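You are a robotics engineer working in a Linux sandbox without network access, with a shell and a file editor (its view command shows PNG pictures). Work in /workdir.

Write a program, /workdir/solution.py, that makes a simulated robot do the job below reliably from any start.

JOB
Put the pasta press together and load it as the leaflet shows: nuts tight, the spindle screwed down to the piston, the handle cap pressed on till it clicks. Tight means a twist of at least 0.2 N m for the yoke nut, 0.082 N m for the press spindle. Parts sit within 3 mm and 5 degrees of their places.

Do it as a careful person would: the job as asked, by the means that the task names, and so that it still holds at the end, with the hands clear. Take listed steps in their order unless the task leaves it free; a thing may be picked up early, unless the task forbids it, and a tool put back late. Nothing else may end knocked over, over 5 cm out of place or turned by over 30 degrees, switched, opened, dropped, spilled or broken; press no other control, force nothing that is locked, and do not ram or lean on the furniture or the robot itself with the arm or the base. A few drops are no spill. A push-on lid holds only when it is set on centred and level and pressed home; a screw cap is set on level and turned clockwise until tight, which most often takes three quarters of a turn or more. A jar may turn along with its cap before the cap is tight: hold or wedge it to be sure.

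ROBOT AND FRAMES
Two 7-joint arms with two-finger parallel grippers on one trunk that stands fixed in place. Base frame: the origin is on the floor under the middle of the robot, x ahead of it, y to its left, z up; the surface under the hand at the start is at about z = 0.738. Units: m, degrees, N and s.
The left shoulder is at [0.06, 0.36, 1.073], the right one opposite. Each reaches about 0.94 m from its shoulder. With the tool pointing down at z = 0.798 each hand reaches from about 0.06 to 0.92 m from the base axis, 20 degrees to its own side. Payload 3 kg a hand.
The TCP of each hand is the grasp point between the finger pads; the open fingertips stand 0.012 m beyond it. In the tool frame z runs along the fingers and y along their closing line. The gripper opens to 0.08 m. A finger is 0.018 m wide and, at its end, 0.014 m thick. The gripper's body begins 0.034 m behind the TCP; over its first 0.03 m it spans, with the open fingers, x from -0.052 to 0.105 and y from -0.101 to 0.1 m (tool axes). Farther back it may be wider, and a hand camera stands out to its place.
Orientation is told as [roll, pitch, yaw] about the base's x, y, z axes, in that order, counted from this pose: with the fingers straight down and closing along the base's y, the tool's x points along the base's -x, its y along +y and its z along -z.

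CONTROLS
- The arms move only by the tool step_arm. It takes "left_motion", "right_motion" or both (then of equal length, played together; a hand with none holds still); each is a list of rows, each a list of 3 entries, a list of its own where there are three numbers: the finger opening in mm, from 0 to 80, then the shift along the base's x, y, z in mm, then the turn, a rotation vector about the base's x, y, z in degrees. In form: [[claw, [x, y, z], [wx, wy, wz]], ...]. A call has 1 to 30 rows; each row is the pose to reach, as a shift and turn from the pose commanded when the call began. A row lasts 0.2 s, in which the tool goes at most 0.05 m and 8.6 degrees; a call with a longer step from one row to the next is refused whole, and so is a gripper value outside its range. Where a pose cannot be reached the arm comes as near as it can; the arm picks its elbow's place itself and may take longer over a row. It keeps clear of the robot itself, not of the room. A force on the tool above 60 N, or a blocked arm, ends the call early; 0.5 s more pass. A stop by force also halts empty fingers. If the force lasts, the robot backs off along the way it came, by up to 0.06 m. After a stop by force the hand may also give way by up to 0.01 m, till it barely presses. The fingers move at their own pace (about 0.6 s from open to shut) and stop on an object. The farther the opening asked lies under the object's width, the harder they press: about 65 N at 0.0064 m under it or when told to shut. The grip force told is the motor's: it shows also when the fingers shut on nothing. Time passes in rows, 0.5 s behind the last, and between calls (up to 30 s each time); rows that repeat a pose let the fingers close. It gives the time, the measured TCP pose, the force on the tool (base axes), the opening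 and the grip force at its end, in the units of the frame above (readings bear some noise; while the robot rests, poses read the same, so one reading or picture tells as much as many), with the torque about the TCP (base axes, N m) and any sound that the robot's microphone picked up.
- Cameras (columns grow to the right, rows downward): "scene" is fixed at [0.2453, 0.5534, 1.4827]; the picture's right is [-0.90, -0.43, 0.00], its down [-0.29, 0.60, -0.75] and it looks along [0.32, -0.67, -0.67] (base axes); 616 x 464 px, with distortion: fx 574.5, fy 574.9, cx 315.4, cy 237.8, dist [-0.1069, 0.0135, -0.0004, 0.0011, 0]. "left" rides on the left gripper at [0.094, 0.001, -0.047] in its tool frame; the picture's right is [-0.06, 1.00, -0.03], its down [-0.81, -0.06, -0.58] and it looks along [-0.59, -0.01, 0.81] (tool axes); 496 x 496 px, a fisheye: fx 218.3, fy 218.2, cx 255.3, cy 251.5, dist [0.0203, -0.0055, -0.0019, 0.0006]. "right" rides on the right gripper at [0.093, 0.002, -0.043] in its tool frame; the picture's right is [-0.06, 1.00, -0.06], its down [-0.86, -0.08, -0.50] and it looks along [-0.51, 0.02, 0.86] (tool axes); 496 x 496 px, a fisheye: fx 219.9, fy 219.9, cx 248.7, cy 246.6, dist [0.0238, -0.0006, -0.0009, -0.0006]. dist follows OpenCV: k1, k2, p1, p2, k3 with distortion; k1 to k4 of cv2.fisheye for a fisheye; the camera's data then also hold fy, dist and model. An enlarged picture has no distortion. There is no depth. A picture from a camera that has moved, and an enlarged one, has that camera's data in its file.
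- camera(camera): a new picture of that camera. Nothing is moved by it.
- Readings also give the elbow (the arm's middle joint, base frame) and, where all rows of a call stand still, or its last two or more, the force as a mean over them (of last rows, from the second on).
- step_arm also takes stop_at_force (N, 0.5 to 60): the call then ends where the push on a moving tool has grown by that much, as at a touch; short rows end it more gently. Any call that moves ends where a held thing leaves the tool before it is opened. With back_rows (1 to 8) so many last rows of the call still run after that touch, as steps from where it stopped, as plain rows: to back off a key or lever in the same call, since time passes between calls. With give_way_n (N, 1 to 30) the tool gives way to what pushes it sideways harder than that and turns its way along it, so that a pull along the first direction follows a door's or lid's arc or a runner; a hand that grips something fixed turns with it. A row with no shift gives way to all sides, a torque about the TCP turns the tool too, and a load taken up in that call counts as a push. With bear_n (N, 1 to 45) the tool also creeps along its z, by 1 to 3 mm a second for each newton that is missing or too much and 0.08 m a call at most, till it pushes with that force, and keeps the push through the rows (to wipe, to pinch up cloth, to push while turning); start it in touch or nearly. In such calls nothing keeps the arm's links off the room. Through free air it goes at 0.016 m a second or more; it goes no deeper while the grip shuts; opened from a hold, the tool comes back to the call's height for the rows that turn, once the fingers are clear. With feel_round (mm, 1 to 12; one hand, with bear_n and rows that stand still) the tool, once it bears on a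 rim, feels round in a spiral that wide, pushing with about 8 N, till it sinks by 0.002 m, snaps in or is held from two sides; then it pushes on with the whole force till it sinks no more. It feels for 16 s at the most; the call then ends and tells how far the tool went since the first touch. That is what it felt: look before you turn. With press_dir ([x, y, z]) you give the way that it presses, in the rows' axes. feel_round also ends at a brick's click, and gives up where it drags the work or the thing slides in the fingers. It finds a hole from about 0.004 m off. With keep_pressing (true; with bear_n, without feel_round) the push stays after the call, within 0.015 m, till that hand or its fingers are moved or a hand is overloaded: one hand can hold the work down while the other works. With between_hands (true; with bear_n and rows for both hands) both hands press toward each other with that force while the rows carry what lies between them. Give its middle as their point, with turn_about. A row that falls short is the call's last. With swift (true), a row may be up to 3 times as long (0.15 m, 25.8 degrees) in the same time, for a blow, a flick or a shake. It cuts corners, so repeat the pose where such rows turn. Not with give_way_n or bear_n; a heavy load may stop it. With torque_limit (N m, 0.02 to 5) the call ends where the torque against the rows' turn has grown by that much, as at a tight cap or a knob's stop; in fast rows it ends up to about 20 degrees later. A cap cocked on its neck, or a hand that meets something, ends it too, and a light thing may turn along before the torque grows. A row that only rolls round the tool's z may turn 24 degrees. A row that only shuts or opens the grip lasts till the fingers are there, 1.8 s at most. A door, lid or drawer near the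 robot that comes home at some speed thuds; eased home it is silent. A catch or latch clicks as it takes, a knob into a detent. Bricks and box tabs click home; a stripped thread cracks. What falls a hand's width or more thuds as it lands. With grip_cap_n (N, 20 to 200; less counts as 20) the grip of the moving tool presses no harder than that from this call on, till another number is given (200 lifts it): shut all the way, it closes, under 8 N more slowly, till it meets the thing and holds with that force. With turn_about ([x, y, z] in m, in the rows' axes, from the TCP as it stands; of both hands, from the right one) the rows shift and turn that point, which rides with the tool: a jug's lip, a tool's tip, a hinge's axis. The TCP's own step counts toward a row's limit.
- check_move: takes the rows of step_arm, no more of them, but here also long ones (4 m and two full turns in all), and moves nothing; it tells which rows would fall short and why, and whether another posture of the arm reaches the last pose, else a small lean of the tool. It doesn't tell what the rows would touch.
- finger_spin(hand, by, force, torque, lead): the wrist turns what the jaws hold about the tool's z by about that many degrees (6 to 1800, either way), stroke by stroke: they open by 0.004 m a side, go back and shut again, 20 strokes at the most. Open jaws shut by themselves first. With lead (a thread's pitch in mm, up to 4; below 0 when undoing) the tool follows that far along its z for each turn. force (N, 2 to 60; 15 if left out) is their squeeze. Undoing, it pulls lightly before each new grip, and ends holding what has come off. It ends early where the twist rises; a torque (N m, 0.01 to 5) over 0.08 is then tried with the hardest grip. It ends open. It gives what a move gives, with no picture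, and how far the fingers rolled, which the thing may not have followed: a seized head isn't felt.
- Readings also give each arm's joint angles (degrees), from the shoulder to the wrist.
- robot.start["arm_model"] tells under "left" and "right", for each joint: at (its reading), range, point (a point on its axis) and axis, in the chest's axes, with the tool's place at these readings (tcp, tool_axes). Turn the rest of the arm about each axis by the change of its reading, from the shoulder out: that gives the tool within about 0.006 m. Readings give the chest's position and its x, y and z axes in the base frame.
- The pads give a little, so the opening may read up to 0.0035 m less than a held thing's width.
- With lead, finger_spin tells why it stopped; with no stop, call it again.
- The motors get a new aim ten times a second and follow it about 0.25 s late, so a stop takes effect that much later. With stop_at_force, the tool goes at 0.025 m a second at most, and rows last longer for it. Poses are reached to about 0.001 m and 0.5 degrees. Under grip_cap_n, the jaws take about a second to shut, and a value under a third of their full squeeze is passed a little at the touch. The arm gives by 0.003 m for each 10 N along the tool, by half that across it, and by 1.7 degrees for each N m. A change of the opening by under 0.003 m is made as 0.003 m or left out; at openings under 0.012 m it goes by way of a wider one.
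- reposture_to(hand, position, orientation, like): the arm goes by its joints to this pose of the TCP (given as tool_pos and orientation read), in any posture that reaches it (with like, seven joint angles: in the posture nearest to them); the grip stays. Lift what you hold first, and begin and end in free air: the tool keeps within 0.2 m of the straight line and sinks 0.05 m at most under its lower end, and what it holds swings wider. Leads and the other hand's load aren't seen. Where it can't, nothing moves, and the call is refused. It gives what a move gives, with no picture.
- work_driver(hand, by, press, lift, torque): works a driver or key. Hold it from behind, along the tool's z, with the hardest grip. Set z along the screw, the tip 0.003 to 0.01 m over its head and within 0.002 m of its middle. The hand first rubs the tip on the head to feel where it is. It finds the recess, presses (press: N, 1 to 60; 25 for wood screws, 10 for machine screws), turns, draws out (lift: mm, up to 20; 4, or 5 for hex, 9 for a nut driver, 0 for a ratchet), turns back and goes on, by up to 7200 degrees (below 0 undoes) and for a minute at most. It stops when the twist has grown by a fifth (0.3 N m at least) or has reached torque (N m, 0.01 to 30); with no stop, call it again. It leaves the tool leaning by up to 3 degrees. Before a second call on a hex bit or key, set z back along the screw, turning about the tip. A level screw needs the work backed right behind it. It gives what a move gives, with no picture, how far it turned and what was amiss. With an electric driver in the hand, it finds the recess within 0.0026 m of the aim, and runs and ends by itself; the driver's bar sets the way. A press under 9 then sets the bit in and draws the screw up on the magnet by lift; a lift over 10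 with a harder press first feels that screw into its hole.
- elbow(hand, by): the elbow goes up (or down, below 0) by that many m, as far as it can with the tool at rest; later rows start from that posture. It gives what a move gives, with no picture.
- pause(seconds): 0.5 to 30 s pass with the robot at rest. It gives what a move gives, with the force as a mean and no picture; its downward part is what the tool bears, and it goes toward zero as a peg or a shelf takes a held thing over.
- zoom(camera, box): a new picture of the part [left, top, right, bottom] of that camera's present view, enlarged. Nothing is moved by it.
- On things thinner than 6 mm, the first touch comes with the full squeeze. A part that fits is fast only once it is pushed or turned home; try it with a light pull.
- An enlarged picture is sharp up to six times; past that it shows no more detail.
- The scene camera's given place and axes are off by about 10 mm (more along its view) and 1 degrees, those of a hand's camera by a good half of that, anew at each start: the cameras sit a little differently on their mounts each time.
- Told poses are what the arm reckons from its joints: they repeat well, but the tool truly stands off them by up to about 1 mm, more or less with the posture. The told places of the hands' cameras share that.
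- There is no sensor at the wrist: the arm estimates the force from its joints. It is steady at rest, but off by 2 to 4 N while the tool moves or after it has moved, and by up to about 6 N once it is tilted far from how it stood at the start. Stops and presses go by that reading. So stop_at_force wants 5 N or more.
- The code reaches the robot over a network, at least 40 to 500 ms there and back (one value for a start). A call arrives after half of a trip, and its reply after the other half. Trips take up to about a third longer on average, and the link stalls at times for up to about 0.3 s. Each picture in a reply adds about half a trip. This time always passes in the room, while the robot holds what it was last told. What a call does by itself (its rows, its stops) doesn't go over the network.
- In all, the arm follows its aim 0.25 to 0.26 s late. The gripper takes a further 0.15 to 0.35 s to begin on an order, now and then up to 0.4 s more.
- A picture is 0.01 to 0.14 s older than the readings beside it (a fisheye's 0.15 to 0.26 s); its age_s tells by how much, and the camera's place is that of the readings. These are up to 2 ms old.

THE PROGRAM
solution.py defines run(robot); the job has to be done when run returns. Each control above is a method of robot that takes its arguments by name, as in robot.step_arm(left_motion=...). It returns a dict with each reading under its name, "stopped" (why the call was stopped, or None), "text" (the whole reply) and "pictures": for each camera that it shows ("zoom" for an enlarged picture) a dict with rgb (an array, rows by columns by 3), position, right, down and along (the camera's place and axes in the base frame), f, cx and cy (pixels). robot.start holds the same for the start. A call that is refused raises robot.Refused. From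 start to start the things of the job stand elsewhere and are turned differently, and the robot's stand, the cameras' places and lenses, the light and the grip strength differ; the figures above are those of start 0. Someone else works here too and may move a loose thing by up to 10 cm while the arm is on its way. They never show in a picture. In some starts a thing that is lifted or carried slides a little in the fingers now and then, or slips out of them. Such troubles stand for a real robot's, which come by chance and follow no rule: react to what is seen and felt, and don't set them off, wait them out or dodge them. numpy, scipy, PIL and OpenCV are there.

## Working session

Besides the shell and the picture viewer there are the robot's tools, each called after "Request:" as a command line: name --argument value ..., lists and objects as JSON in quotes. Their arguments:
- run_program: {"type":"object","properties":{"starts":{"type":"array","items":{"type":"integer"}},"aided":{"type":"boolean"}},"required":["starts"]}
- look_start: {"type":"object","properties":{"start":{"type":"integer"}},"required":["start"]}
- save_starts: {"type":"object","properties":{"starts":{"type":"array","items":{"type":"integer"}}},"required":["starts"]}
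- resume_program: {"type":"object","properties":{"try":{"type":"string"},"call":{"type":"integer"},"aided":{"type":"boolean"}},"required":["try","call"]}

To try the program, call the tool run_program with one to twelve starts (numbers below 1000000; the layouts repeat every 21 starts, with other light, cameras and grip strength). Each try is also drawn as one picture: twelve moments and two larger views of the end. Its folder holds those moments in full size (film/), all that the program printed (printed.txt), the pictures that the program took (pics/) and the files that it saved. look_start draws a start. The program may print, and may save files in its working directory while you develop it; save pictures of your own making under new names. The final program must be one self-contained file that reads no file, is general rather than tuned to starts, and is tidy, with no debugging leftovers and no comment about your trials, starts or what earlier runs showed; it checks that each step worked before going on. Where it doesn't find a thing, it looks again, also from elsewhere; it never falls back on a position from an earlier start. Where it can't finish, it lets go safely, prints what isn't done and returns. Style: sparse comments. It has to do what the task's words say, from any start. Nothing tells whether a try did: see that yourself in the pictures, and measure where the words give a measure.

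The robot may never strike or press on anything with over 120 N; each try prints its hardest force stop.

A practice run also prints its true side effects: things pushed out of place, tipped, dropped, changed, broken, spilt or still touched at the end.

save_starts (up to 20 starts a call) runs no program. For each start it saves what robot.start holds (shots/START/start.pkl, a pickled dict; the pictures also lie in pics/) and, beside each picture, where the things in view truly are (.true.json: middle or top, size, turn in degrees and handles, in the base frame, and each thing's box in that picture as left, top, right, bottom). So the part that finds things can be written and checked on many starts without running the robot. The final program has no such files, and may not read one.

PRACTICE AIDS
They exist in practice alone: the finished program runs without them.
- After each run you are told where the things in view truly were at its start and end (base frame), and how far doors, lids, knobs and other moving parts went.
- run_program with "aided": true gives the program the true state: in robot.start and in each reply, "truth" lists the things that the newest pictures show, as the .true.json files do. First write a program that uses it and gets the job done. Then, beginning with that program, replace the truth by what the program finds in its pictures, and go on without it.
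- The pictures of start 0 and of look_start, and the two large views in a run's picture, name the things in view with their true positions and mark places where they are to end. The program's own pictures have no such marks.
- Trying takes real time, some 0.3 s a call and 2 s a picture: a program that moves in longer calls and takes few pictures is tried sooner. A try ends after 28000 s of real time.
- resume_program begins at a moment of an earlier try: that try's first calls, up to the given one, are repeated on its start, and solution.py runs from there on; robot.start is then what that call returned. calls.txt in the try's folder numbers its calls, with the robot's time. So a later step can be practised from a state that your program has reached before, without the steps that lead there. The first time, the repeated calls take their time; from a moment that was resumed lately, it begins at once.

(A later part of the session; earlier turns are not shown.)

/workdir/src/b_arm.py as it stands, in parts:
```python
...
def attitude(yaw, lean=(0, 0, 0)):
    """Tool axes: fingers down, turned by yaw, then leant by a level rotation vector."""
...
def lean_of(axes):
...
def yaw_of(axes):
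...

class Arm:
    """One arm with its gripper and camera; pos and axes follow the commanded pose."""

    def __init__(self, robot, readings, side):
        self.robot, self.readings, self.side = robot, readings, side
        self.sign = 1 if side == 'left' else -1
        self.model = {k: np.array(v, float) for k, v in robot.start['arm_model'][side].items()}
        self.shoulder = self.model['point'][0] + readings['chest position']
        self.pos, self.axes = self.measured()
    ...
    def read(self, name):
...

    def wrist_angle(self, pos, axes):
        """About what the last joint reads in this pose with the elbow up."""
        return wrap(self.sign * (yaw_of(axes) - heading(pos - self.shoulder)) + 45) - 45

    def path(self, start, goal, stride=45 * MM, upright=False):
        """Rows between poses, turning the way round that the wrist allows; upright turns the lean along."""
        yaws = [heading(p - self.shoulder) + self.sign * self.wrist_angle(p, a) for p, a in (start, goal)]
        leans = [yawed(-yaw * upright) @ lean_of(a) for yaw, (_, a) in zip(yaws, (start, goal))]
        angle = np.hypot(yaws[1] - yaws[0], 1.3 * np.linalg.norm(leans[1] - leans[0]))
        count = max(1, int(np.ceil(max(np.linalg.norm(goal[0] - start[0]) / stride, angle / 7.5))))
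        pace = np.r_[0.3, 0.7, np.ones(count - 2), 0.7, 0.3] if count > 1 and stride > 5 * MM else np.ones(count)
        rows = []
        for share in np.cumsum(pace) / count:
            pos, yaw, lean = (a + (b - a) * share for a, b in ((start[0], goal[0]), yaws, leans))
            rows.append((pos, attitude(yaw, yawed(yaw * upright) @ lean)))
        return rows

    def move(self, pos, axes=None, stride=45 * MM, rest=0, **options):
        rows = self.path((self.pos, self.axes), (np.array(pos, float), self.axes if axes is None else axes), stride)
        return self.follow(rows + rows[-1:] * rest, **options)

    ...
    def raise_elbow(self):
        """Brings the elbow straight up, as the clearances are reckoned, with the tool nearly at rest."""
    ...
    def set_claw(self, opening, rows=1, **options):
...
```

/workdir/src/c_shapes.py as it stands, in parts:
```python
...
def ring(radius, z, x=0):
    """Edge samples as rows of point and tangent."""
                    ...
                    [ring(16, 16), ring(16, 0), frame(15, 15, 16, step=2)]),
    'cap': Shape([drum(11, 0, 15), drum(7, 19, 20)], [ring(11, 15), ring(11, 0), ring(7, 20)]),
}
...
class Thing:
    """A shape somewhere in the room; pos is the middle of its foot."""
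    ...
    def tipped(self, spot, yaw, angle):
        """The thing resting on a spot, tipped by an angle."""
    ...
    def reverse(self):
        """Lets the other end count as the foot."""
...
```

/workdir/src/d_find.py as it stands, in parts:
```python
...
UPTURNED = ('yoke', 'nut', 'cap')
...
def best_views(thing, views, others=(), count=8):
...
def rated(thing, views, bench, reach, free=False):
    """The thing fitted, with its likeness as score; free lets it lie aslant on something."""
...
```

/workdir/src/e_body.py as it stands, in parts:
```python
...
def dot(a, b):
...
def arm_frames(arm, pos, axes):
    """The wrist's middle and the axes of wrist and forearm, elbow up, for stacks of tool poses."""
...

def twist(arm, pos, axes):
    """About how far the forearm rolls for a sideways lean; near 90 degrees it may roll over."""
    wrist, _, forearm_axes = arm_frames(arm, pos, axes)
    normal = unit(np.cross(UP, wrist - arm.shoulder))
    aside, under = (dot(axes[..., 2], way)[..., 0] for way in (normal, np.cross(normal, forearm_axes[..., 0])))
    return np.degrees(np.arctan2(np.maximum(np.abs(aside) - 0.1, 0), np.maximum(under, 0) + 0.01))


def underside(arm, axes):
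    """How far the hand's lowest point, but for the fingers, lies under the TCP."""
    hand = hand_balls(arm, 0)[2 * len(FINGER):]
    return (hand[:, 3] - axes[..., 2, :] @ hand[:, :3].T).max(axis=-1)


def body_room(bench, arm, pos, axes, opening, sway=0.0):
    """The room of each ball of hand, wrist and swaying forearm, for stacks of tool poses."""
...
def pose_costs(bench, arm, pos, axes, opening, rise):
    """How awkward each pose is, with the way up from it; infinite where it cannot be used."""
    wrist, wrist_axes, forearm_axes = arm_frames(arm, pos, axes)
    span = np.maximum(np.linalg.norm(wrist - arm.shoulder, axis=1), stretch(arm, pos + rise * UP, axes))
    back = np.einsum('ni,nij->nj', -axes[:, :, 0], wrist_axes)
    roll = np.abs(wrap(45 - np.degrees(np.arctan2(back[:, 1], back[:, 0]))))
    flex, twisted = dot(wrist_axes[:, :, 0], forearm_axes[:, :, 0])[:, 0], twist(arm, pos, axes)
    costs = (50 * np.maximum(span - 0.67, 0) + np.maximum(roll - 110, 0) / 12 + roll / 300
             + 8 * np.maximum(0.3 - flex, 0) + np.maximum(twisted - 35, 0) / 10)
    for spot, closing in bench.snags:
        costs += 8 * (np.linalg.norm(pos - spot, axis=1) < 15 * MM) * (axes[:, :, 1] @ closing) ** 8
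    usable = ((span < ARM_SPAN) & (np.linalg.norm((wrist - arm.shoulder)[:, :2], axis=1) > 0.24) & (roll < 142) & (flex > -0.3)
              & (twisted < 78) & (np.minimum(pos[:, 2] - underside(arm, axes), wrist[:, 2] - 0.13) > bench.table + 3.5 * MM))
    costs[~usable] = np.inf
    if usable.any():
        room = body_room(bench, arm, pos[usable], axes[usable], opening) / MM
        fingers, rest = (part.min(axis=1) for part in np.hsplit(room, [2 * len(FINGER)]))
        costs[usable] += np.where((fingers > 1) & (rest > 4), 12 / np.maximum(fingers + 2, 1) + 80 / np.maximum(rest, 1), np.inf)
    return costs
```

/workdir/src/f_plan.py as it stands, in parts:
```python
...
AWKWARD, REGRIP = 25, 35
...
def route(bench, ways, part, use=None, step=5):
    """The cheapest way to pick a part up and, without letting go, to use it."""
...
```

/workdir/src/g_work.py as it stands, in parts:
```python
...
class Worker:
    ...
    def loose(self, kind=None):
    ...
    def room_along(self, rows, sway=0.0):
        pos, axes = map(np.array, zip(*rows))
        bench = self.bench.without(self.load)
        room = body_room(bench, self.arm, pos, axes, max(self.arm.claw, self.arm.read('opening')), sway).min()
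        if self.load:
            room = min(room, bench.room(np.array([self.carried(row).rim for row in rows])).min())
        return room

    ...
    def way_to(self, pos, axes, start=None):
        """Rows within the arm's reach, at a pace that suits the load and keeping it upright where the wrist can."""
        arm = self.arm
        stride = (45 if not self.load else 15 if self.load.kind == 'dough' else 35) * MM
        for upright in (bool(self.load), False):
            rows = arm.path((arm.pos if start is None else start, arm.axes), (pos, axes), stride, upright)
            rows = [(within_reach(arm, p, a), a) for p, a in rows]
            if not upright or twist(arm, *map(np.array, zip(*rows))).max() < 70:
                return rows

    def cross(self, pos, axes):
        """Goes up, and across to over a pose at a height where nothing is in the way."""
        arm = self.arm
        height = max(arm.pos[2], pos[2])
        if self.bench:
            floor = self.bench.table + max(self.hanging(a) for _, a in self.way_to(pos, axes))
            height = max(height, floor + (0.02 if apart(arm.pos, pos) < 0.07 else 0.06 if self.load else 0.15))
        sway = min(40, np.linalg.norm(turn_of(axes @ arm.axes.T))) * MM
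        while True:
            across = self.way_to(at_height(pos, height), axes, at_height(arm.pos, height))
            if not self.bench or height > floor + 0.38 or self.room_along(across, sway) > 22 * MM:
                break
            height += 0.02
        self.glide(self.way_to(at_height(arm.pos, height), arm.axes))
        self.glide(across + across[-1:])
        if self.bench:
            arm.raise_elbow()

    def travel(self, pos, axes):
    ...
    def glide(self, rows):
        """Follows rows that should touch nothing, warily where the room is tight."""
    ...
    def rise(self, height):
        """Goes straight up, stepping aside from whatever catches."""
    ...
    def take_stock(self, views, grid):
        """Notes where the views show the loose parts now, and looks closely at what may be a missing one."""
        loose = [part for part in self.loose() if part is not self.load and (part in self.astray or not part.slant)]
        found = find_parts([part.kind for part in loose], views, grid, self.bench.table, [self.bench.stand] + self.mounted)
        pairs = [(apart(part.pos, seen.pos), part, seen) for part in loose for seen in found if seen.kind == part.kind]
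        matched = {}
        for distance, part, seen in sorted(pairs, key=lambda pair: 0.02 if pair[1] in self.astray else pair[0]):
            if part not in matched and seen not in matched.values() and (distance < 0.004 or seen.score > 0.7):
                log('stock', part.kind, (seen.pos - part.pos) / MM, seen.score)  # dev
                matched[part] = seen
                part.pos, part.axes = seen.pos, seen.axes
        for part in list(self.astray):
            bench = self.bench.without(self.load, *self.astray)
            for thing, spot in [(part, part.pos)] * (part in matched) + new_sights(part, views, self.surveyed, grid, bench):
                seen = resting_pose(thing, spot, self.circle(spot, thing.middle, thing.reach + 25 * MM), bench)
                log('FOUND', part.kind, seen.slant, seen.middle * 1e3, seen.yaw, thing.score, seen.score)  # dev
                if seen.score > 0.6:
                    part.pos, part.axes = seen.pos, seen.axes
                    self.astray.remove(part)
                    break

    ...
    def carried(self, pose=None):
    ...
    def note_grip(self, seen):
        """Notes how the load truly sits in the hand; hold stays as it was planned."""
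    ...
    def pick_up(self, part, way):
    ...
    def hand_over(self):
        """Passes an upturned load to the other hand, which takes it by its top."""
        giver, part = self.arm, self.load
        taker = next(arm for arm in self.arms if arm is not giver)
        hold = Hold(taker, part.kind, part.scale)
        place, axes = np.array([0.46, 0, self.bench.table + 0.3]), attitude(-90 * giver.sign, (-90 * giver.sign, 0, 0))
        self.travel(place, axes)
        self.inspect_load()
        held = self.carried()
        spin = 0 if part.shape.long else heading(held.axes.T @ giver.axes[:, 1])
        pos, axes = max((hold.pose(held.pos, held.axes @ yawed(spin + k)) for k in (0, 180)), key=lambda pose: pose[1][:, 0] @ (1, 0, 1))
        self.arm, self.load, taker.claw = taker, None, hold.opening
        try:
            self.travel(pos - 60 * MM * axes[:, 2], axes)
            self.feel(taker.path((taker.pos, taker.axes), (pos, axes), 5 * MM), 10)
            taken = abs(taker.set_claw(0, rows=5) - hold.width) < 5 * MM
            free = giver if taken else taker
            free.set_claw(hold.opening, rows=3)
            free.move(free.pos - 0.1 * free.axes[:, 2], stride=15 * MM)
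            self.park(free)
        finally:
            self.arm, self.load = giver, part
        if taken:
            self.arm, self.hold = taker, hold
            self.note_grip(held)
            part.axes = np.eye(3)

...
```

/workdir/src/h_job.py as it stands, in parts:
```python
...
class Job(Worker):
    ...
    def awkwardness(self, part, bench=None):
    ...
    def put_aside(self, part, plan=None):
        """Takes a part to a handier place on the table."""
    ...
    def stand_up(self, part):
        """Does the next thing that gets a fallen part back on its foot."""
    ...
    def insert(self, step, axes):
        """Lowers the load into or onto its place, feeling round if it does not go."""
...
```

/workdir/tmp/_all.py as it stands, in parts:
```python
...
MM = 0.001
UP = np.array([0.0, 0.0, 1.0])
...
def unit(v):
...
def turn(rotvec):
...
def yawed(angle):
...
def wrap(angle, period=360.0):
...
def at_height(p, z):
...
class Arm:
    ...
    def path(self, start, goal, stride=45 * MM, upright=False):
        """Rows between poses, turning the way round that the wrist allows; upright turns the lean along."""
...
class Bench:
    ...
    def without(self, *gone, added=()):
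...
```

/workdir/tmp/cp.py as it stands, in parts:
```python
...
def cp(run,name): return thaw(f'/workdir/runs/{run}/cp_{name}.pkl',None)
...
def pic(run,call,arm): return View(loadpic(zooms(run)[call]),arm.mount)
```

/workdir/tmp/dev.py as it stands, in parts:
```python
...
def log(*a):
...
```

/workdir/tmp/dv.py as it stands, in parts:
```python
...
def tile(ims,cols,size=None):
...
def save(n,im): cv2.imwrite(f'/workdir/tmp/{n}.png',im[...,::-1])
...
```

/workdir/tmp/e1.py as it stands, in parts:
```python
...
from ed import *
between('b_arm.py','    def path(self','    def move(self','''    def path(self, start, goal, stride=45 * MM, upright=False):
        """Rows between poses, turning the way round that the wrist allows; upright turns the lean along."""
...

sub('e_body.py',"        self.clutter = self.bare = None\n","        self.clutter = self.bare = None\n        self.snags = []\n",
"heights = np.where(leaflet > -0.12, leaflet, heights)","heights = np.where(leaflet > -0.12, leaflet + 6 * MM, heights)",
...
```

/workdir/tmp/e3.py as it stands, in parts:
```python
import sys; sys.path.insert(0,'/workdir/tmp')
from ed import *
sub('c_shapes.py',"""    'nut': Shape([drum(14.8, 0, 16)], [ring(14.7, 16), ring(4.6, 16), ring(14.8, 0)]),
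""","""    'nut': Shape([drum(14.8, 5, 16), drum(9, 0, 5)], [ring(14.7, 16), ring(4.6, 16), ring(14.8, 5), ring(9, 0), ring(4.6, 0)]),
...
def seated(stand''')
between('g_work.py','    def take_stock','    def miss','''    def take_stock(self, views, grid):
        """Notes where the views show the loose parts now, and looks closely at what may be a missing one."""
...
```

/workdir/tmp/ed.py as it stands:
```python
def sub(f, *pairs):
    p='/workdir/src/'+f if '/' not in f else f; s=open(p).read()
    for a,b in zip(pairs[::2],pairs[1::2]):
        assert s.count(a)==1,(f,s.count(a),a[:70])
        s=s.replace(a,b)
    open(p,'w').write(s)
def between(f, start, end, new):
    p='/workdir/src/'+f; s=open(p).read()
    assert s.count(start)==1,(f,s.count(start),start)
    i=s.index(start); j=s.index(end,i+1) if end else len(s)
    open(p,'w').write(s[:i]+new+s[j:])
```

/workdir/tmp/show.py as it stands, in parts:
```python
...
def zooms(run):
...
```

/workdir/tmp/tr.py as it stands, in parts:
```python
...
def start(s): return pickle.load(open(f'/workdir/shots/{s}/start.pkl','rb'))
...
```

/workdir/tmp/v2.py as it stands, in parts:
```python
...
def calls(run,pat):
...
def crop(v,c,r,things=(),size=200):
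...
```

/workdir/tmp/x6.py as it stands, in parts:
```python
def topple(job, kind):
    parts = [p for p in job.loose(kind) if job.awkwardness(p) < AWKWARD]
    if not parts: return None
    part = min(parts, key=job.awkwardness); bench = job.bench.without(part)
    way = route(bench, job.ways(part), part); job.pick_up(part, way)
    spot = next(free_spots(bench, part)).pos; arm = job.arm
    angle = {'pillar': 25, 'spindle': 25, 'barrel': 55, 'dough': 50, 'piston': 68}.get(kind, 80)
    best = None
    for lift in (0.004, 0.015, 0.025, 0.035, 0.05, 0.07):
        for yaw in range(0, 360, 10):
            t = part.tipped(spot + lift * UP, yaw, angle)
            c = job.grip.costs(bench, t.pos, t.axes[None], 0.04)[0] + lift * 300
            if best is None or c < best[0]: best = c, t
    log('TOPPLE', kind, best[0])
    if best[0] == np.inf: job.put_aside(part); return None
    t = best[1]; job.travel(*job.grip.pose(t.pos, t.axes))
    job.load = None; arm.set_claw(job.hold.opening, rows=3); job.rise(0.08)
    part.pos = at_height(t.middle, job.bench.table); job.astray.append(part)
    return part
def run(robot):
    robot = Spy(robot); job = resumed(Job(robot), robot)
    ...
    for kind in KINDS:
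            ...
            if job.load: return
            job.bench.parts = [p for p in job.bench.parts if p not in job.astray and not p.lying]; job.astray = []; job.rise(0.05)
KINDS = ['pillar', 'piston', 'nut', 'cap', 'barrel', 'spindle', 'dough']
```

```bash
cd /workdir && cat > tmp/v4.py <<'E'
from v2 import *
for d in sorted(glob.glob('/workdir/runs/02[58]*')):
    run=os.path.basename(d)
    try: j=cp(run,'survey')
    except Exception as e: continue
    ks=sorted(zooms(run))[:18]; old=[pic(run,k,j.arms[i>8]) for i,k in enumerate(ks)]; out=[]
    for p in j.bench.parts:
        if p.kind in UPTURNED:
            b=j.bench.without(p); V=best_views(p,old,[b.stand])
            out.append(p.kind+' '+'/'.join(f'{rated(p.tipped(p.pos,p.yaw,s),V,b,3).score:.2f}' for s in (0,180)))
    print(run[9:],*sorted(out))
E
python tmp/v4.py; python - <<'E'
import sys; sys.path.insert(0,'/workdir/tmp')
from ed import *
sub('/workdir/tmp/x6.py',"""    parts = [p for p in job.loose(kind) if job.awkwardness(p) < AWKWARD]
    if not parts: return None
    part = min(parts, key=job.awkwardness); bench = job.bench.without(part)
""","""    parts = [p for p in job.loose(kind.strip('_')) if job.awkwardness(p) < AWKWARD]
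    if not parts: return None
    part = min(parts, key=job.awkwardness); bench = job.bench.without(part)
    if kind[-1] == '_':
        part.reverse()
        try:
            for _ in range(2):
                if part.slant: job.stand_up(part)
        except Trouble: log('TROUBLE', _tb.format_exc().strip().split('\\n')[-1])
        if part not in job.astray and not job.load: job.astray.append(part)
        return part
""","job.bench.parts = [p for p in job.bench.parts if p not in job.astray and not p.lying]; job.astray = []; job.rise(0.05)",
"""for p in job.bench.parts:
                if p.slant: p.pos, p.axes = at_height(p.middle, job.bench.table), np.eye(3)
            job.astray = []; job.rise(0.05)""","KINDS = ['pillar', 'piston', 'nut', 'cap', 'barrel', 'spindle', 'dough']","KINDS = ['piston', 'dough', 'cap', 'nut_', 'cap_', 'yoke_']",
"'dough': 50","'dough': 80")
E
tmp/build "" "" tmp/x6.py
```

```text
0 cap 0.81/0.79 nut 1.06/0.52 nut 1.13/0.64 yoke 0.92/0.62
19 cap 0.91/0.59 nut 1.05/0.58 nut 1.11/0.56 yoke 0.92/0.35
4 cap 0.89/0.76 nut 1.08/0.54 nut 1.09/0.45 yoke 0.97/0.49
9 cap 1.16/0.79 nut 1.12/0.70 nut 1.19/0.63 yoke 0.98/0.58
1 cap 0.98/0.60 nut 1.03/0.51 nut 1.08/0.57 yoke 0.98/0.54
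10 cap 1.13/0.67 nut 0.91/0.54 nut 1.04/0.66 yoke 1.05/0.51
11 cap 1.07/0.72 nut 1.14/0.63 nut 1.15/0.64 yoke 0.95/0.61
12 cap 0.98/0.77 nut 0.97/0.52 nut 1.10/0.64 yoke 1.01/0.64
13 cap 0.84/0.73 nut 1.06/0.58 nut 1.18/0.70 yoke 0.95/0.52
15 cap 0.99/0.63 nut 1.05/0.56 nut 1.09/0.54 yoke 0.91/0.43
17 cap 0.99/0.85 nut 1.07/0.53 nut 1.11/0.48 yoke 0.91/0.48
18 cap 1.02/0.58 nut 1.05/0.64 nut 1.10/0.65 yoke 1.04/0.56
3 cap 1.12/0.87 nut 1.22/0.61 nut 1.24/0.57 yoke 0.89/0.39
5 cap 0.81/0.68 nut 0.98/0.61 nut 1.00/0.69 yoke 0.85/0.49
6 cap 0.87/0.71 nut 1.11/0.67 nut 1.15/0.70 yoke 1.09/0.64
7 cap 1.15/0.84 nut 1.10/0.60 nut 1.19/0.64 yoke 0.87/0.58
```

Request:
run_program --starts '[1,4]'

```text
start 1: the program ran to its end; ended at 652 s after 373 calls; force stops 0; side effects: press nut0 is still touched; picture: runs/038_start1/film.png
truly, at the start (base frame, m): bronze die middle [0.5, -0.269, 0.746], turned -131.0 degrees; press barrel middle [0.912, 0.114, 0.786], turned -143.0 degrees; roll of stiff dough middle [0.674, 0.139, 0.772], turned -152.0 degrees; press piston middle [0.754, 0.023, 0.756], turned 110.0 degrees; press pillar middle [0.737, -0.249, 0.813], turned 84.0 degrees; press pillar middle [0.75, -0.286, 0.813], turned -13.0 degrees; press yoke middle [0.505, -0.129, 0.751], turned -50.0 degrees; press handle middle [0.599, -0.357, 0.746], turned 67.0 degrees; yoke nut middle [0.557, 0.108, 0.746], turned -110.0 degrees; yoke nut middle [0.605, -0.463, 0.746], turned -139.0 degrees; press spindle middle [0.711, -0.332, 0.809], turned -160.0 degrees; handle cap middle [0.521, -0.324, 0.748], turned -177.0 degrees
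truly, at the end (base frame, m): bronze die middle [0.5, -0.269, 0.746], turned -131.0 degrees; press barrel middle [0.912, 0.114, 0.786], turned -143.0 degrees; roll of stiff dough middle [0.419, 0.035, 0.772], turned -178.0 degrees; press piston middle [0.54, 0.0, 0.756], turned -155.0 degrees; press pillar middle [0.737, -0.249, 0.813], turned 84.0 degrees; press pillar middle [0.75, -0.286, 0.813], turned -13.0 degrees; press yoke middle [0.505, -0.129, 0.751], turned -50.0 degrees; press handle middle [0.599, -0.357, 0.746], turned 67.0 degrees; yoke nut middle [0.501, 0.124, 1.016], turned -132.0 degrees; yoke nut middle [0.605, -0.463, 0.746], turned -139.0 degrees; press spindle middle [0.711, -0.332, 0.809], turned -160.0 degrees; handle cap middle [0.497, -0.41, 0.748], turned -173.0 degrees; sauce pot lid middle [0.61, 0.192, 0.752], turned -111.0 degrees; sauce pot middle [0.636, 0.394, 0.757], turned -105.0 degrees; hard cheese cube middle [0.79, 0.248, 0.759], turned -72.0 degrees; hard cheese cube middle [0.768, 0.296, 0.759], turned -62.0 degrees
solution.py:1534: UserWarning: Gimbal lock detected. Setting third angle to zero since it is not possible to uniquely determine all angles.
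  arm.raise_elbow()

start 4: the program ran to its end; ended at 1153 s after 676 calls; force stops 0; side effects: none; picture: runs/038_start4/film.png
truly, at the start (base frame, m): bronze die middle [0.556, -0.15, 0.745], turned 106.0 degrees; press barrel middle [0.639, -0.226, 0.785], turned 109.0 degrees; roll of stiff dough middle [0.667, 0.124, 0.771], turned -93.0 degrees; press piston middle [0.577, -0.085, 0.756], turned 50.0 degrees; press pillar middle [0.823, -0.198, 0.812], turned -21.0 degrees; press pillar middle [0.836, -0.283, 0.812], turned 77.0 degrees; press yoke middle [0.724, -0.351, 0.75], turned -108.0 degrees; press handle middle [0.818, 0.143, 0.745], turned 1.0 degrees; yoke nut middle [0.469, -0.335, 0.745], turned 102.0 degrees; yoke nut middle [0.878, -0.39, 0.745], turned -128.0 degrees; press spindle middle [0.801, -0.315, 0.808], turned -70.0 degrees; handle cap middle [0.615, 0.128, 0.747], turned 128.0 degrees
truly, at the end (base frame, m):
```

```bash
cd /workdir && sed -i "s/r' #|\\\\s\*TEXT|CHECKP'/r' #|\\\\s*TEXT|CHECKP| fallen'/" tmp/lg && for s in 1 4; do echo "== $s"; C=4000 tmp/ev 038_start$s "PICK" 9999 | sed -E 's/\|(opening|foot|sight)[^|]*//g; s/\[[0-9. -]*\]//g' ; done; SW=1 N=26 W=150 tmp/lg 038_start1 "PICK nut" 9999 | tail -18
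```

```text
== 1
PICK piston 7.32 left 5 0 |TOPPLE piston 12.6|TROUBLE the left arm was stopped on its way|SET DOWN piston |in hand piston  -0.08 0.57 0
PICK dough 1.83 left 0 0 |in hand dough  -0.17 0.32 0|TOPPLE dough 14.41|stock dough  1.04| poses [(0, 0, 1.14), (180, 90, 0.2), (300, 90, 0.14), (330, 90, 0.12)]|FOUND dough 0  0.0 0.97 1.14|STOOD dough
PICK cap 3.73 right 0 0 |TROUBLE the cap is not where it was|RIGHTING nut 6.12 180 2.21
PICK nut 2.21 left 0 0 |in hand nut  0.73 0.33 1|SET DOWN nut |in hand nut  0.33 0.43 0|stock nut  0.75| poses [(0, 180, 0.99), (0, 0, 0.66), (150, 90, 0.4), (240, 90, 0.39)]|FOUND nut 180  0.0 1.11 0.99|RIGHTING nut 6.22 180 2.31
PICK nut 2.31 left 0 0 |in hand nut  -0.18 0.58 0|SET DOWN nut |TROUBLE the right arm was stopped on its way|SET DOWN nut |TROUBLE the right arm was stopped on its way
== 4
PICK piston 2.79 left 0 0 |TOPPLE piston 8.94|TROUBLE the left arm was stopped on its way|SET DOWN piston |in hand piston  0.13 0.49 0
PICK dough 1.97 left 0 0 |in hand dough  -0.13 0.29 0|TOPPLE dough 19.96|stock dough  1.08| poses [(0, 0, 1.24), (300, 90, 0.25), (210, 90, 0.18), (240, 90, 0.15)]|FOUND dough 0  0.0 0.86 1.24|STOOD dough
PICK cap 2.02 right 0 0 |TOPPLE cap 17.33| poses [(210, 90, 0.79), (180, 90, 0.78), (30, 90, 0.64), (0, 90, 0.64)]|FOUND cap 90  -166.93 0.43 0.79|RIGHTING cap 10.4 0 inf
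PICK cap 10.4 right 0 0 |SET DOWN cap |in hand cap  0.96 0.59 0|STOOD cap|RIGHTING nut 9.26 180 3.33
PICK nut 3.33 right 0 0 |TROUBLE the nut is not where it was|stock nut  1.08| poses [(0, 0, 1.02), (0, 180, 0.63), (120, 90, 0.39), (30, 90, 0.38)]|FOUND nut 0  0.0 1.07 1.02|STOOD nut_|RIGHTING cap 5.72 180 1.9
PICK cap 1.9 left 0 0 |in hand cap  -13.86 0.39 8|SET DOWN cap |TROUBLE the right arm was stopped on its way| poses [(0, 180, 0.57), (210, 90, 0.41), (30, 90, 0.41), (150, 90, 0.39)]|FOUND cap 180  0.0 0.43 0.57| poses [(0, 180, 0.44), (30, 90, 0.4), (330, 90, 0.4), (210, 90, 0.39)]|FOUND cap 180  0.0 0.42 0.44| poses [(0, 180, 0.55), (0, 0, 0.4), (210, 90, 0.4), (150, 90, 0.39)]|FOUND cap 180  0.0 0.42 0.55|TROUBLE the cap is nowhere to be seen|RIGHTING yoke 15.57 180 5.18
PICK yoke 5.18 right 0 -45 |TROUBLE a part slipped out of the fingers|stock yoke  0.86| poses [(0, 0, 0.91), (0, 180, 0.82)]|FOUND yoke 0  74.63 0.98 0.91|STOOD yoke_
 #228 t393 l 11r c80 [0.1 0. -361.4] -> [556.5 108.4 788. ] F [-1.9 -0.2 0.7] Mz 0.27 o 80.0 g 0.0 sw 36/-14/-48
sight nut [0.99 -4.04] 0.0 0.26 0.51
 #232 t397 l 4r c45 [1. -4. 0.1] -> [557. 104.6 788.6] F [-1.2 1. -0.6] Mz 0.25 o 44.9 g 0.0 sw 36/-14/-48
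 #233 t400 l 9r c45 [0.1 -0. -34.5] S10 -> [557.9 104. 753.7] F [-1.5 -0.2 -0.2] Mz 0.22 o 44.9 g 0.0 sw 37/-16/-47
 #234 t402 l 5r c0 [0. 0. 0.] -> [557.9 104. 753.8] F [-1.4 0. -0.1] Mz 0.24 o 25.7 g 55.7 sw 37/-16/-47
opening 25.7 28.83
 #235 t405 l 13r c0 [0. 0. 50.] S18 -> [557.2 104.2 803.9] F [-0.3 -0.6 -2.5] Mz 0.12 o 25.7 g 56.3 sw 36/-13/-48
 #236 t408 l 9r c0 [0. 0. 234.2] -> [557.3 104.7 1038.7] F [-0.5 -0.1 -0.4] Mz 0.02 o 25.7 g 55.7 sw 7/-2/-57
 #237 t412 l 19r c0 [-97.5 -104.5 -0.1] -> [460. 0.3 1038.5] F [1.9 -0.4 -0.6] Mz -0.15 o 25.7 g 55.9 sw 0/109/-148
 #238 t413 l reposture_to -> [460. 0. 1038.4] F [1.8 -0.2 -0.2] Mz -0.12 o 25.7 g 56.1 sw -4/110/-148
 #239 t414 l 1r c0 [0. -0. -0.1] -> [460. 0.1 1038.4] F [1.7 -0.1 -0.3] Mz -0.11 o 25.7 g 56.1 sw -3/110/-148
in hand nut [5.27 -0. -4.77] 0.73 0.33 1
 #242 t417 r 1r c45 [0. 0. 0.] -> [330.1 -500.1 1149.6] F [0.4 0.5 -0.6] Mz 0.11 o 44.9 g 0.1 sw -3/-1/-27
 #243 t422 r 22r c45 [93.9 310.5 0.1] -> [423.6 -189.5 1149.9] F [0.4 -0.1 -2.5] Mz 0.03 o 44.9 g 0.1 sw -116/56/-150
 #244 t425 r 10r c45 [35.8 118.3 0. ] -> [459.8 -70.4 1149.9] F [0.2 1.5 -2.2] Mz -0.34 o 44.9 g 0.0 sw -284/54/-209
 #245 t426 r reposture_to -> [459.6 -70.4 1150.3] F [0. 1.1 -2.5] Mz -0.41 o 44.9 g 0.1 sw -292/46/-203
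 #246 t427 r reposture_to -> [459.5 -70.5 1150.3] F [0.1 0.9 -2.6] Mz -0.26 o 44.9 g 0.1 sw -296/42/-200
 #247 t433 r reposture_to -> [460.2 -71.3 1149.7] F [0. 1.5 -4.9] Mz -0.04 o 44.9 g 0.1 sw 258/132/-204
```

```bash
cd /workdir && SW=1 N=5 W=200 tmp/lg 038_start4 "TOPPLE piston" TROUBLE;  SW=1 N=40 W=160 tmp/lg 038_start1 "PICK cap" TROUBLE | tail -5; SW=1 N=4 W=200 tmp/lg 038_start4 "PICK cap 1.9" TROUBLE | tail -0;  SW=1 N=60 W=220 tmp/lg 038_start4 "PICK cap 1.9" TROUBLE | tail -9; cat > tmp/v5.py <<'E'
from v2 import *
run='038_start4'; j=cp(run,'cap'); ims=[]
for n,l in [calls(run,'FOUND cap 180')[0],calls(run,'FOUND cap 90')[0]]:
    c=np.array(l.split('[')[1].split(']')[0].split(),float)/1e3; yaw=float(l.split(']')[1].split()[0])
    ks=sorted(k for k in zooms(run) if k<=n)[-4:]; side=[l for m,l in calls(run,r'  #\d+ t') if m<ks[0]][-1].split()[2]
    t=Thing('cap',j.bench.stand.scale,c).tipped(at_height(c,j.bench.table),yaw,float(l.split()[2]))
    ims+=[crop(pic(run,k,j.arms[side=='r']),c,0.02,[t],size=220) for k in ks]
save('a',tile(ims,4))
E
python tmp/v5.py
```

```text
TOPPLE piston 8.94
 #114 t180 l 1r c0 [0. 0. 17.5] -> [576.6 -85.2 839. ] F [-0.9 -1. -1.7] Mz -0.1 o 38.1 g 43.7 sw 3/-1/1
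 #115 t186 l 22r c0 [-50.1 72.5 0.1] -> [526.8 -12.5 839.5] F [-0.1 -0.8 -2.6] Mz 0.15 o 38.1 g 44.3 sw 269/-149/-51
 #116 t189 l 12r c0 [-16.7 24.2 0. ] -> [515.6 5.2 841. ] F [-1.6 -1.1 -3. ] Mz 0.31 o 38.1 g 43.8 sw 302/-164/-103
 #214 t364 r 1r c80 [0. 0. 0.] -> [330. -500.1 1150.2] F [-0.2 -1.6 -0.1] Mz 0.12 o 80.0 g 0.0 sw -4/-0/-27
 #215 t367 r 10r c80 [190.2 176.6 -0. ] -> [520. -323.4 1150.2] F [1.1 -0.5 -0.3] Mz -0.05 o 80.0 g 0.1 sw 59/10/41
 #216 t369 r reposture_to -> [519.9 -323.6 1150.2] F [0. 0.4 -0.9] Mz 0.18 o 80.0 g 0.0 sw 1/0/50
 #217 t372 r 10r c80 [0. -0. -357.6] -> [520. -323.1 792.7] F [0.7 -0.3 1. ] Mz 0.02 o 80.0 g 0.0 sw -1/-0/50
sight cap [-2.19 -5.93] 0.0 0.03 0.02
 #396 t682 l 9r c37 [0. 100. 0.] -> [460.4 99.6 1038. ] F [0.4 -0.9 -4.2] Mz 0.03 o 36.6 g 0.1 sw -1/97/-147
 #397 t684 l 5r c37 [0. 0. 112.1] -> [459.3 99.9 1150.3] F [-0.3 -1.1 -2.8] Mz 0.1 o 36.6 g 0.0 sw 4/96/-132
 #398 t689 l 22r c37 [-130. 400. -0.1] -> [329.5 499.9 1149.7] F [0.1 -0.9 -0.9] Mz -0.05 o 36.6 g 0.2 sw -29/4/-32
 #399 t689 l 1r c37 [0.1 0. 0. ] -> [329.7 499.5 1149.6] F [0. -0.9 -1. ] Mz -0.05 o 36.6 g 0.2 sw -30/4/-32
 #400 t690 l reposture_to -> [329.8 499.7 1149.6] F [1.3 0.4 -0.9] Mz -0.07 o 36.6 g 0.1 sw 3/-0/-27
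 #401 t691 l 1r c37 [0. 0.1 0.1] -> [329.6 499.8 1149.7] F [1. 0.5 -0.5] Mz -0.06 o 36.6 g 0.0 sw 2/-0/-27
SET DOWN cap [540. 139.85 737.66]
 #402 t692 r 1r c0 [0. 0. 0.] -> [460.1 -13.4 1040.7] F [-3.4 -0.4 -1.8] Mz -0.13 o 20.0 g 43.5 sw -281/23/-190
 #403 t697 r 22r c0 [72.8 140.3 0.1] -> [525.6 119.7 1040.5] F [-0.8 -1.9 0. ] Mz 0.02 o 0.0 g 33.9 sw -179/-48/11 {'stopped': 'LEFT row 21', 'heard': 'thud'}Exception ignored on flushing sys.stdout:
BrokenPipeError: [Errno 32] Broken pipe
```

View /workdir/tmp/a.png

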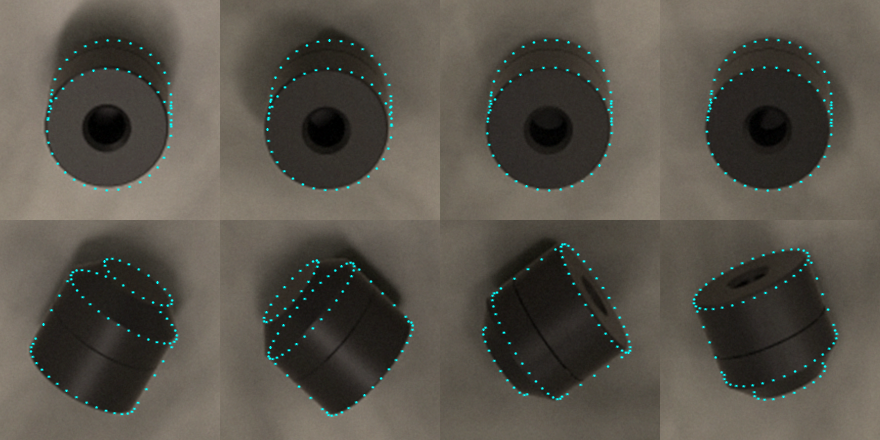

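```bash
cd /workdir
cat > tmp/e4.py <<'E'
import sys; sys.path.insert(0,'/workdir/tmp')
from ed import *
between('b_arm.py','    def wrist_angle','    def move(self','''    def path(self, start, goal, stride=45 * MM, upright=False):
        """Rows from one pose to another, turning the way round that the wrist allows."""
        spin = wrap(yaw_of(goal[1]) - yaw_of(start[1]))
        ways = []
        for angle in (spin, spin - np.copysign(360, spin)):
            rows = rows_between(start, goal, angle, stride, upright)
            ways.append((wrist_roll(self, *stacked(rows)).max() + 5 * len(ways), rows))
            if ways[0][0] < 165:
                break
        return min(ways, key=first)[1]

''')
sub('b_arm.py',"class Arm:",'''def stacked(rows):
    return [np.array(stack) for stack in zip(*rows)]


def rows_between(start, goal, spin, stride, upright):
    """Rows of position and axes that yaw by spin on the way; upright lets the lean yaw along."""
    yaws = yaw_of(start[1]), yaw_of(start[1]) + spin
    leans = [yawed(-yaw * upright) @ lean_of(axes) for yaw, (_, axes) in zip(yaws, (start, goal))]
    angle = np.hypot(spin, 1.3 * np.linalg.norm(leans[1] - leans[0]))
    count = max(1, int(np.ceil(max(np.linalg.norm(goal[0] - start[0]) / stride, angle / 7.5))))
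    pace = np.r_[0.3, 0.7, np.ones(count - 2), 0.7, 0.3] if count > 1 and stride > 5 * MM else np.ones(count)
    rows = []
    for share in np.cumsum(pace) / count:
        pos, yaw, lean = (a + (b - a) * share for a, b in ((start[0], goal[0]), yaws, leans))
        rows.append((pos, attitude(yaw, yawed(yaw * upright) @ lean)))
    return rows


class Arm:''')
sub('e_body.py',"def twist(arm",'''def wrist_roll(arm, pos, axes):
    """How far the last joint is from the middle of its range."""
    back = np.einsum('ni,nij->nj', -axes[:, :, 0], arm_frames(arm, pos, axes)[1])
    return np.abs(wrap(45 - np.degrees(np.arctan2(back[:, 1], back[:, 0]))))


def twist(arm''',"""    back = np.einsum('ni,nij->nj', -axes[:, :, 0], wrist_axes)
    roll = np.abs(wrap(45 - np.degrees(np.arctan2(back[:, 1], back[:, 0]))))
    flex, twisted = dot(wrist_axes[:, :, 0], forearm_axes[:, :, 0])[:, 0], twist(arm, pos, axes)
""","""    roll, twisted = wrist_roll(arm, pos, axes), twist(arm, pos, axes)
    flex = dot(wrist_axes[:, :, 0], forearm_axes[:, :, 0])[:, 0]
""")
# one posture function instead of three passes
s=open('/workdir/src/e_body.py').read()
i=s.index('def wrist_roll'); j=s.index('def underside')
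s=s[:i]+'''def wrist_angles(arm, pos, axes, frames=None):
    """How far the last joint is from the middle of its range, and about how far the forearm is twisted."""
    wrist, wrist_axes, forearm_axes = frames or arm_frames(arm, pos, axes)
    back = np.einsum('ni,nij->nj', -axes[:, :, 0], wrist_axes)
    normal = unit(np.cross(UP, wrist - arm.shoulder))
    aside, under = (dot(axes[:, :, 2], way)[:, 0] for way in (normal, np.cross(normal, forearm_axes[:, :, 0])))
    return (np.abs(wrap(45 - np.degrees(np.arctan2(back[:, 1], back[:, 0])))),
            np.degrees(np.arctan2(np.maximum(np.abs(aside) - 0.1, 0), np.maximum(under, 0) + 0.01)))


'''+s[j:]
s=s.replace("roll, twisted = wrist_roll(arm, pos, axes), twist(arm, pos, axes)","roll, twisted = wrist_angles(arm, pos, axes, (wrist, wrist_axes, forearm_axes))")
open('/workdir/src/e_body.py','w').write(s)
sub('b_arm.py',"wrist_roll(self, *stacked(rows)).max()","wrist_angles(self, *stacked(rows))[0].max()")
sub('g_work.py',"twist(arm, *map(np.array, zip(*rows))).max()","wrist_angles(arm, *stacked(rows))[1].max()",
"""        pos, axes = map(np.array, zip(*rows))
        bench = self.bench.without(self.load)
        room = body_room(bench, self.arm, pos, axes, max""","""        bench = self.bench.without(self.load)
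        room = body_room(bench, self.arm, *stacked(rows), max""",
"""        self.glide(across + across[-1:])
        if self.bench:
            arm.raise_elbow()
""","""        steep = min(-a[2, 2] for _, a in across) < 0.88
        for stop in across[8:-3:7] * bool(steep) + across[-1:]:
            rows = self.way_to(*stop)
            self.glide(rows + rows[-1:])
            if self.bench:
                arm.raise_elbow()
""",
"attitude(-90 * giver.sign, (-90 * giver.sign, 0, 0))","attitude(-110 * giver.sign, (-90 * giver.sign, 0, 0))",
"pose[1][:, 0] @ (1, 0, 1)","pose[1][:, 0] @ (-1, 0, 1)",
"if seen.score > 0.6:\n                    part.pos","if seen.score > 0.55:\n                    part.pos")
sub('c_shapes.py',"[ring(11, 15), ring(11, 0), ring(7, 20)]","[ring(10.8, 15), ring(10.8, 0), ring(7, 20), ring(4.3, 0), ring(3.2, 0.2)]")
sub('/workdir/tmp/x6.py',"""        part.reverse()
        try:
            for _ in range(2):
                if part.slant: job.stand_up(part)
""","""        try:
            way = route(bench, [h for h in job.ways(part) if not h.tilt and bool(h.site) == part.shape.long], part)
            if way.cost > AWKWARD: return None
            job.pick_up(part, way); held = job.carried(); held.reverse(); job.note_grip(held)
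            job.inspect_load = lambda: None
            try: job.hand_over(); job.put_aside(part)
            finally: del job.inspect_load
""","'dough': 80","'dough': 30","KINDS = ['piston', 'dough', 'cap', 'nut_', 'cap_', 'yoke_']","KINDS = ['piston', 'dough!', 'nut_', 'cap_', 'yoke_', 'nut']","kind.strip('_')","kind.strip('_!')",
"    if kind[-1] == '_':","""    if kind[-1] == '!':
        job.put_aside(part); arm = job.arm; arm.set_claw(0); ax = attitude(0)
        job.travel(part.pos + [-0.045, 0, 0.13], ax); arm.move(part.pos + [-0.045, 0, 0.07], stride=10 * MM); arm.move(part.pos + [0.008, 0, 0.07], stride=10 * MM); job.rise(0.05)
        job.astray.append(part); return part
    if kind[-1] == '_':""")
E
python tmp/e4.py && tmp/build "" "" tmp/x6.py && cat > tmp/v6.py <<'E'
from cp import *
j=cp('038_start4','cap')
for g in j.arms:
  for y in (-110,-70):
    t=j.arms[g.sign>0]; ax=attitude(y*g.sign,(-90*g.sign,0,0)); p=np.array([.46,0,1.04])
    print(g.side,y,'cam',ax[:,0],wrist_angles(g,p[None],ax[None])[0],[(np.round(a[:,0],1),wrist_angles(t,p[None],a[None])[0]) for a in (ax@turn([180,0,0])@yawed(k) for k in (0,90,180,270))])
E
python tmp/v6.py
```

```text
left -110 cam [ 0.34  0.   -0.94] [123.08] [(array([ 0.3,  0. , -0.9]), array([123.08])), (array([-0.9, -0. , -0.3]), array([33.08])), (array([-0.3, -0. ,  0.9]), array([56.92])), (array([0.9, 0. , 0.3]), array([146.92]))]
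left -70 cam [-0.34  0.   -0.94] [83.08] [(array([-0.3,  0. , -0.9]), array([83.08])), (array([-0.9, -0. ,  0.3]), array([6.92])), (array([ 0.3, -0. ,  0.9]), array([96.92])), (array([ 0.9,  0. , -0.3]), array([173.08]))]
right -110 cam [ 0.34 -0.   -0.94] [123.08] [(array([ 0.3, -0. , -0.9]), array([123.08])), (array([0.9, 0. , 0.3]), array([146.92])), (array([-0.3,  0. ,  0.9]), array([56.92])), (array([-0.9, -0. , -0.3]), array([33.08]))]
right -70 cam [-0.34 -0.   -0.94] [83.08] [(array([-0.3, -0. , -0.9]), array([83.08])), (array([ 0.9,  0. , -0.3]), array([173.08])), (array([0.3, 0. , 0.9]), array([96.92])), (array([-0.9, -0. ,  0.3]), array([6.92]))]
```

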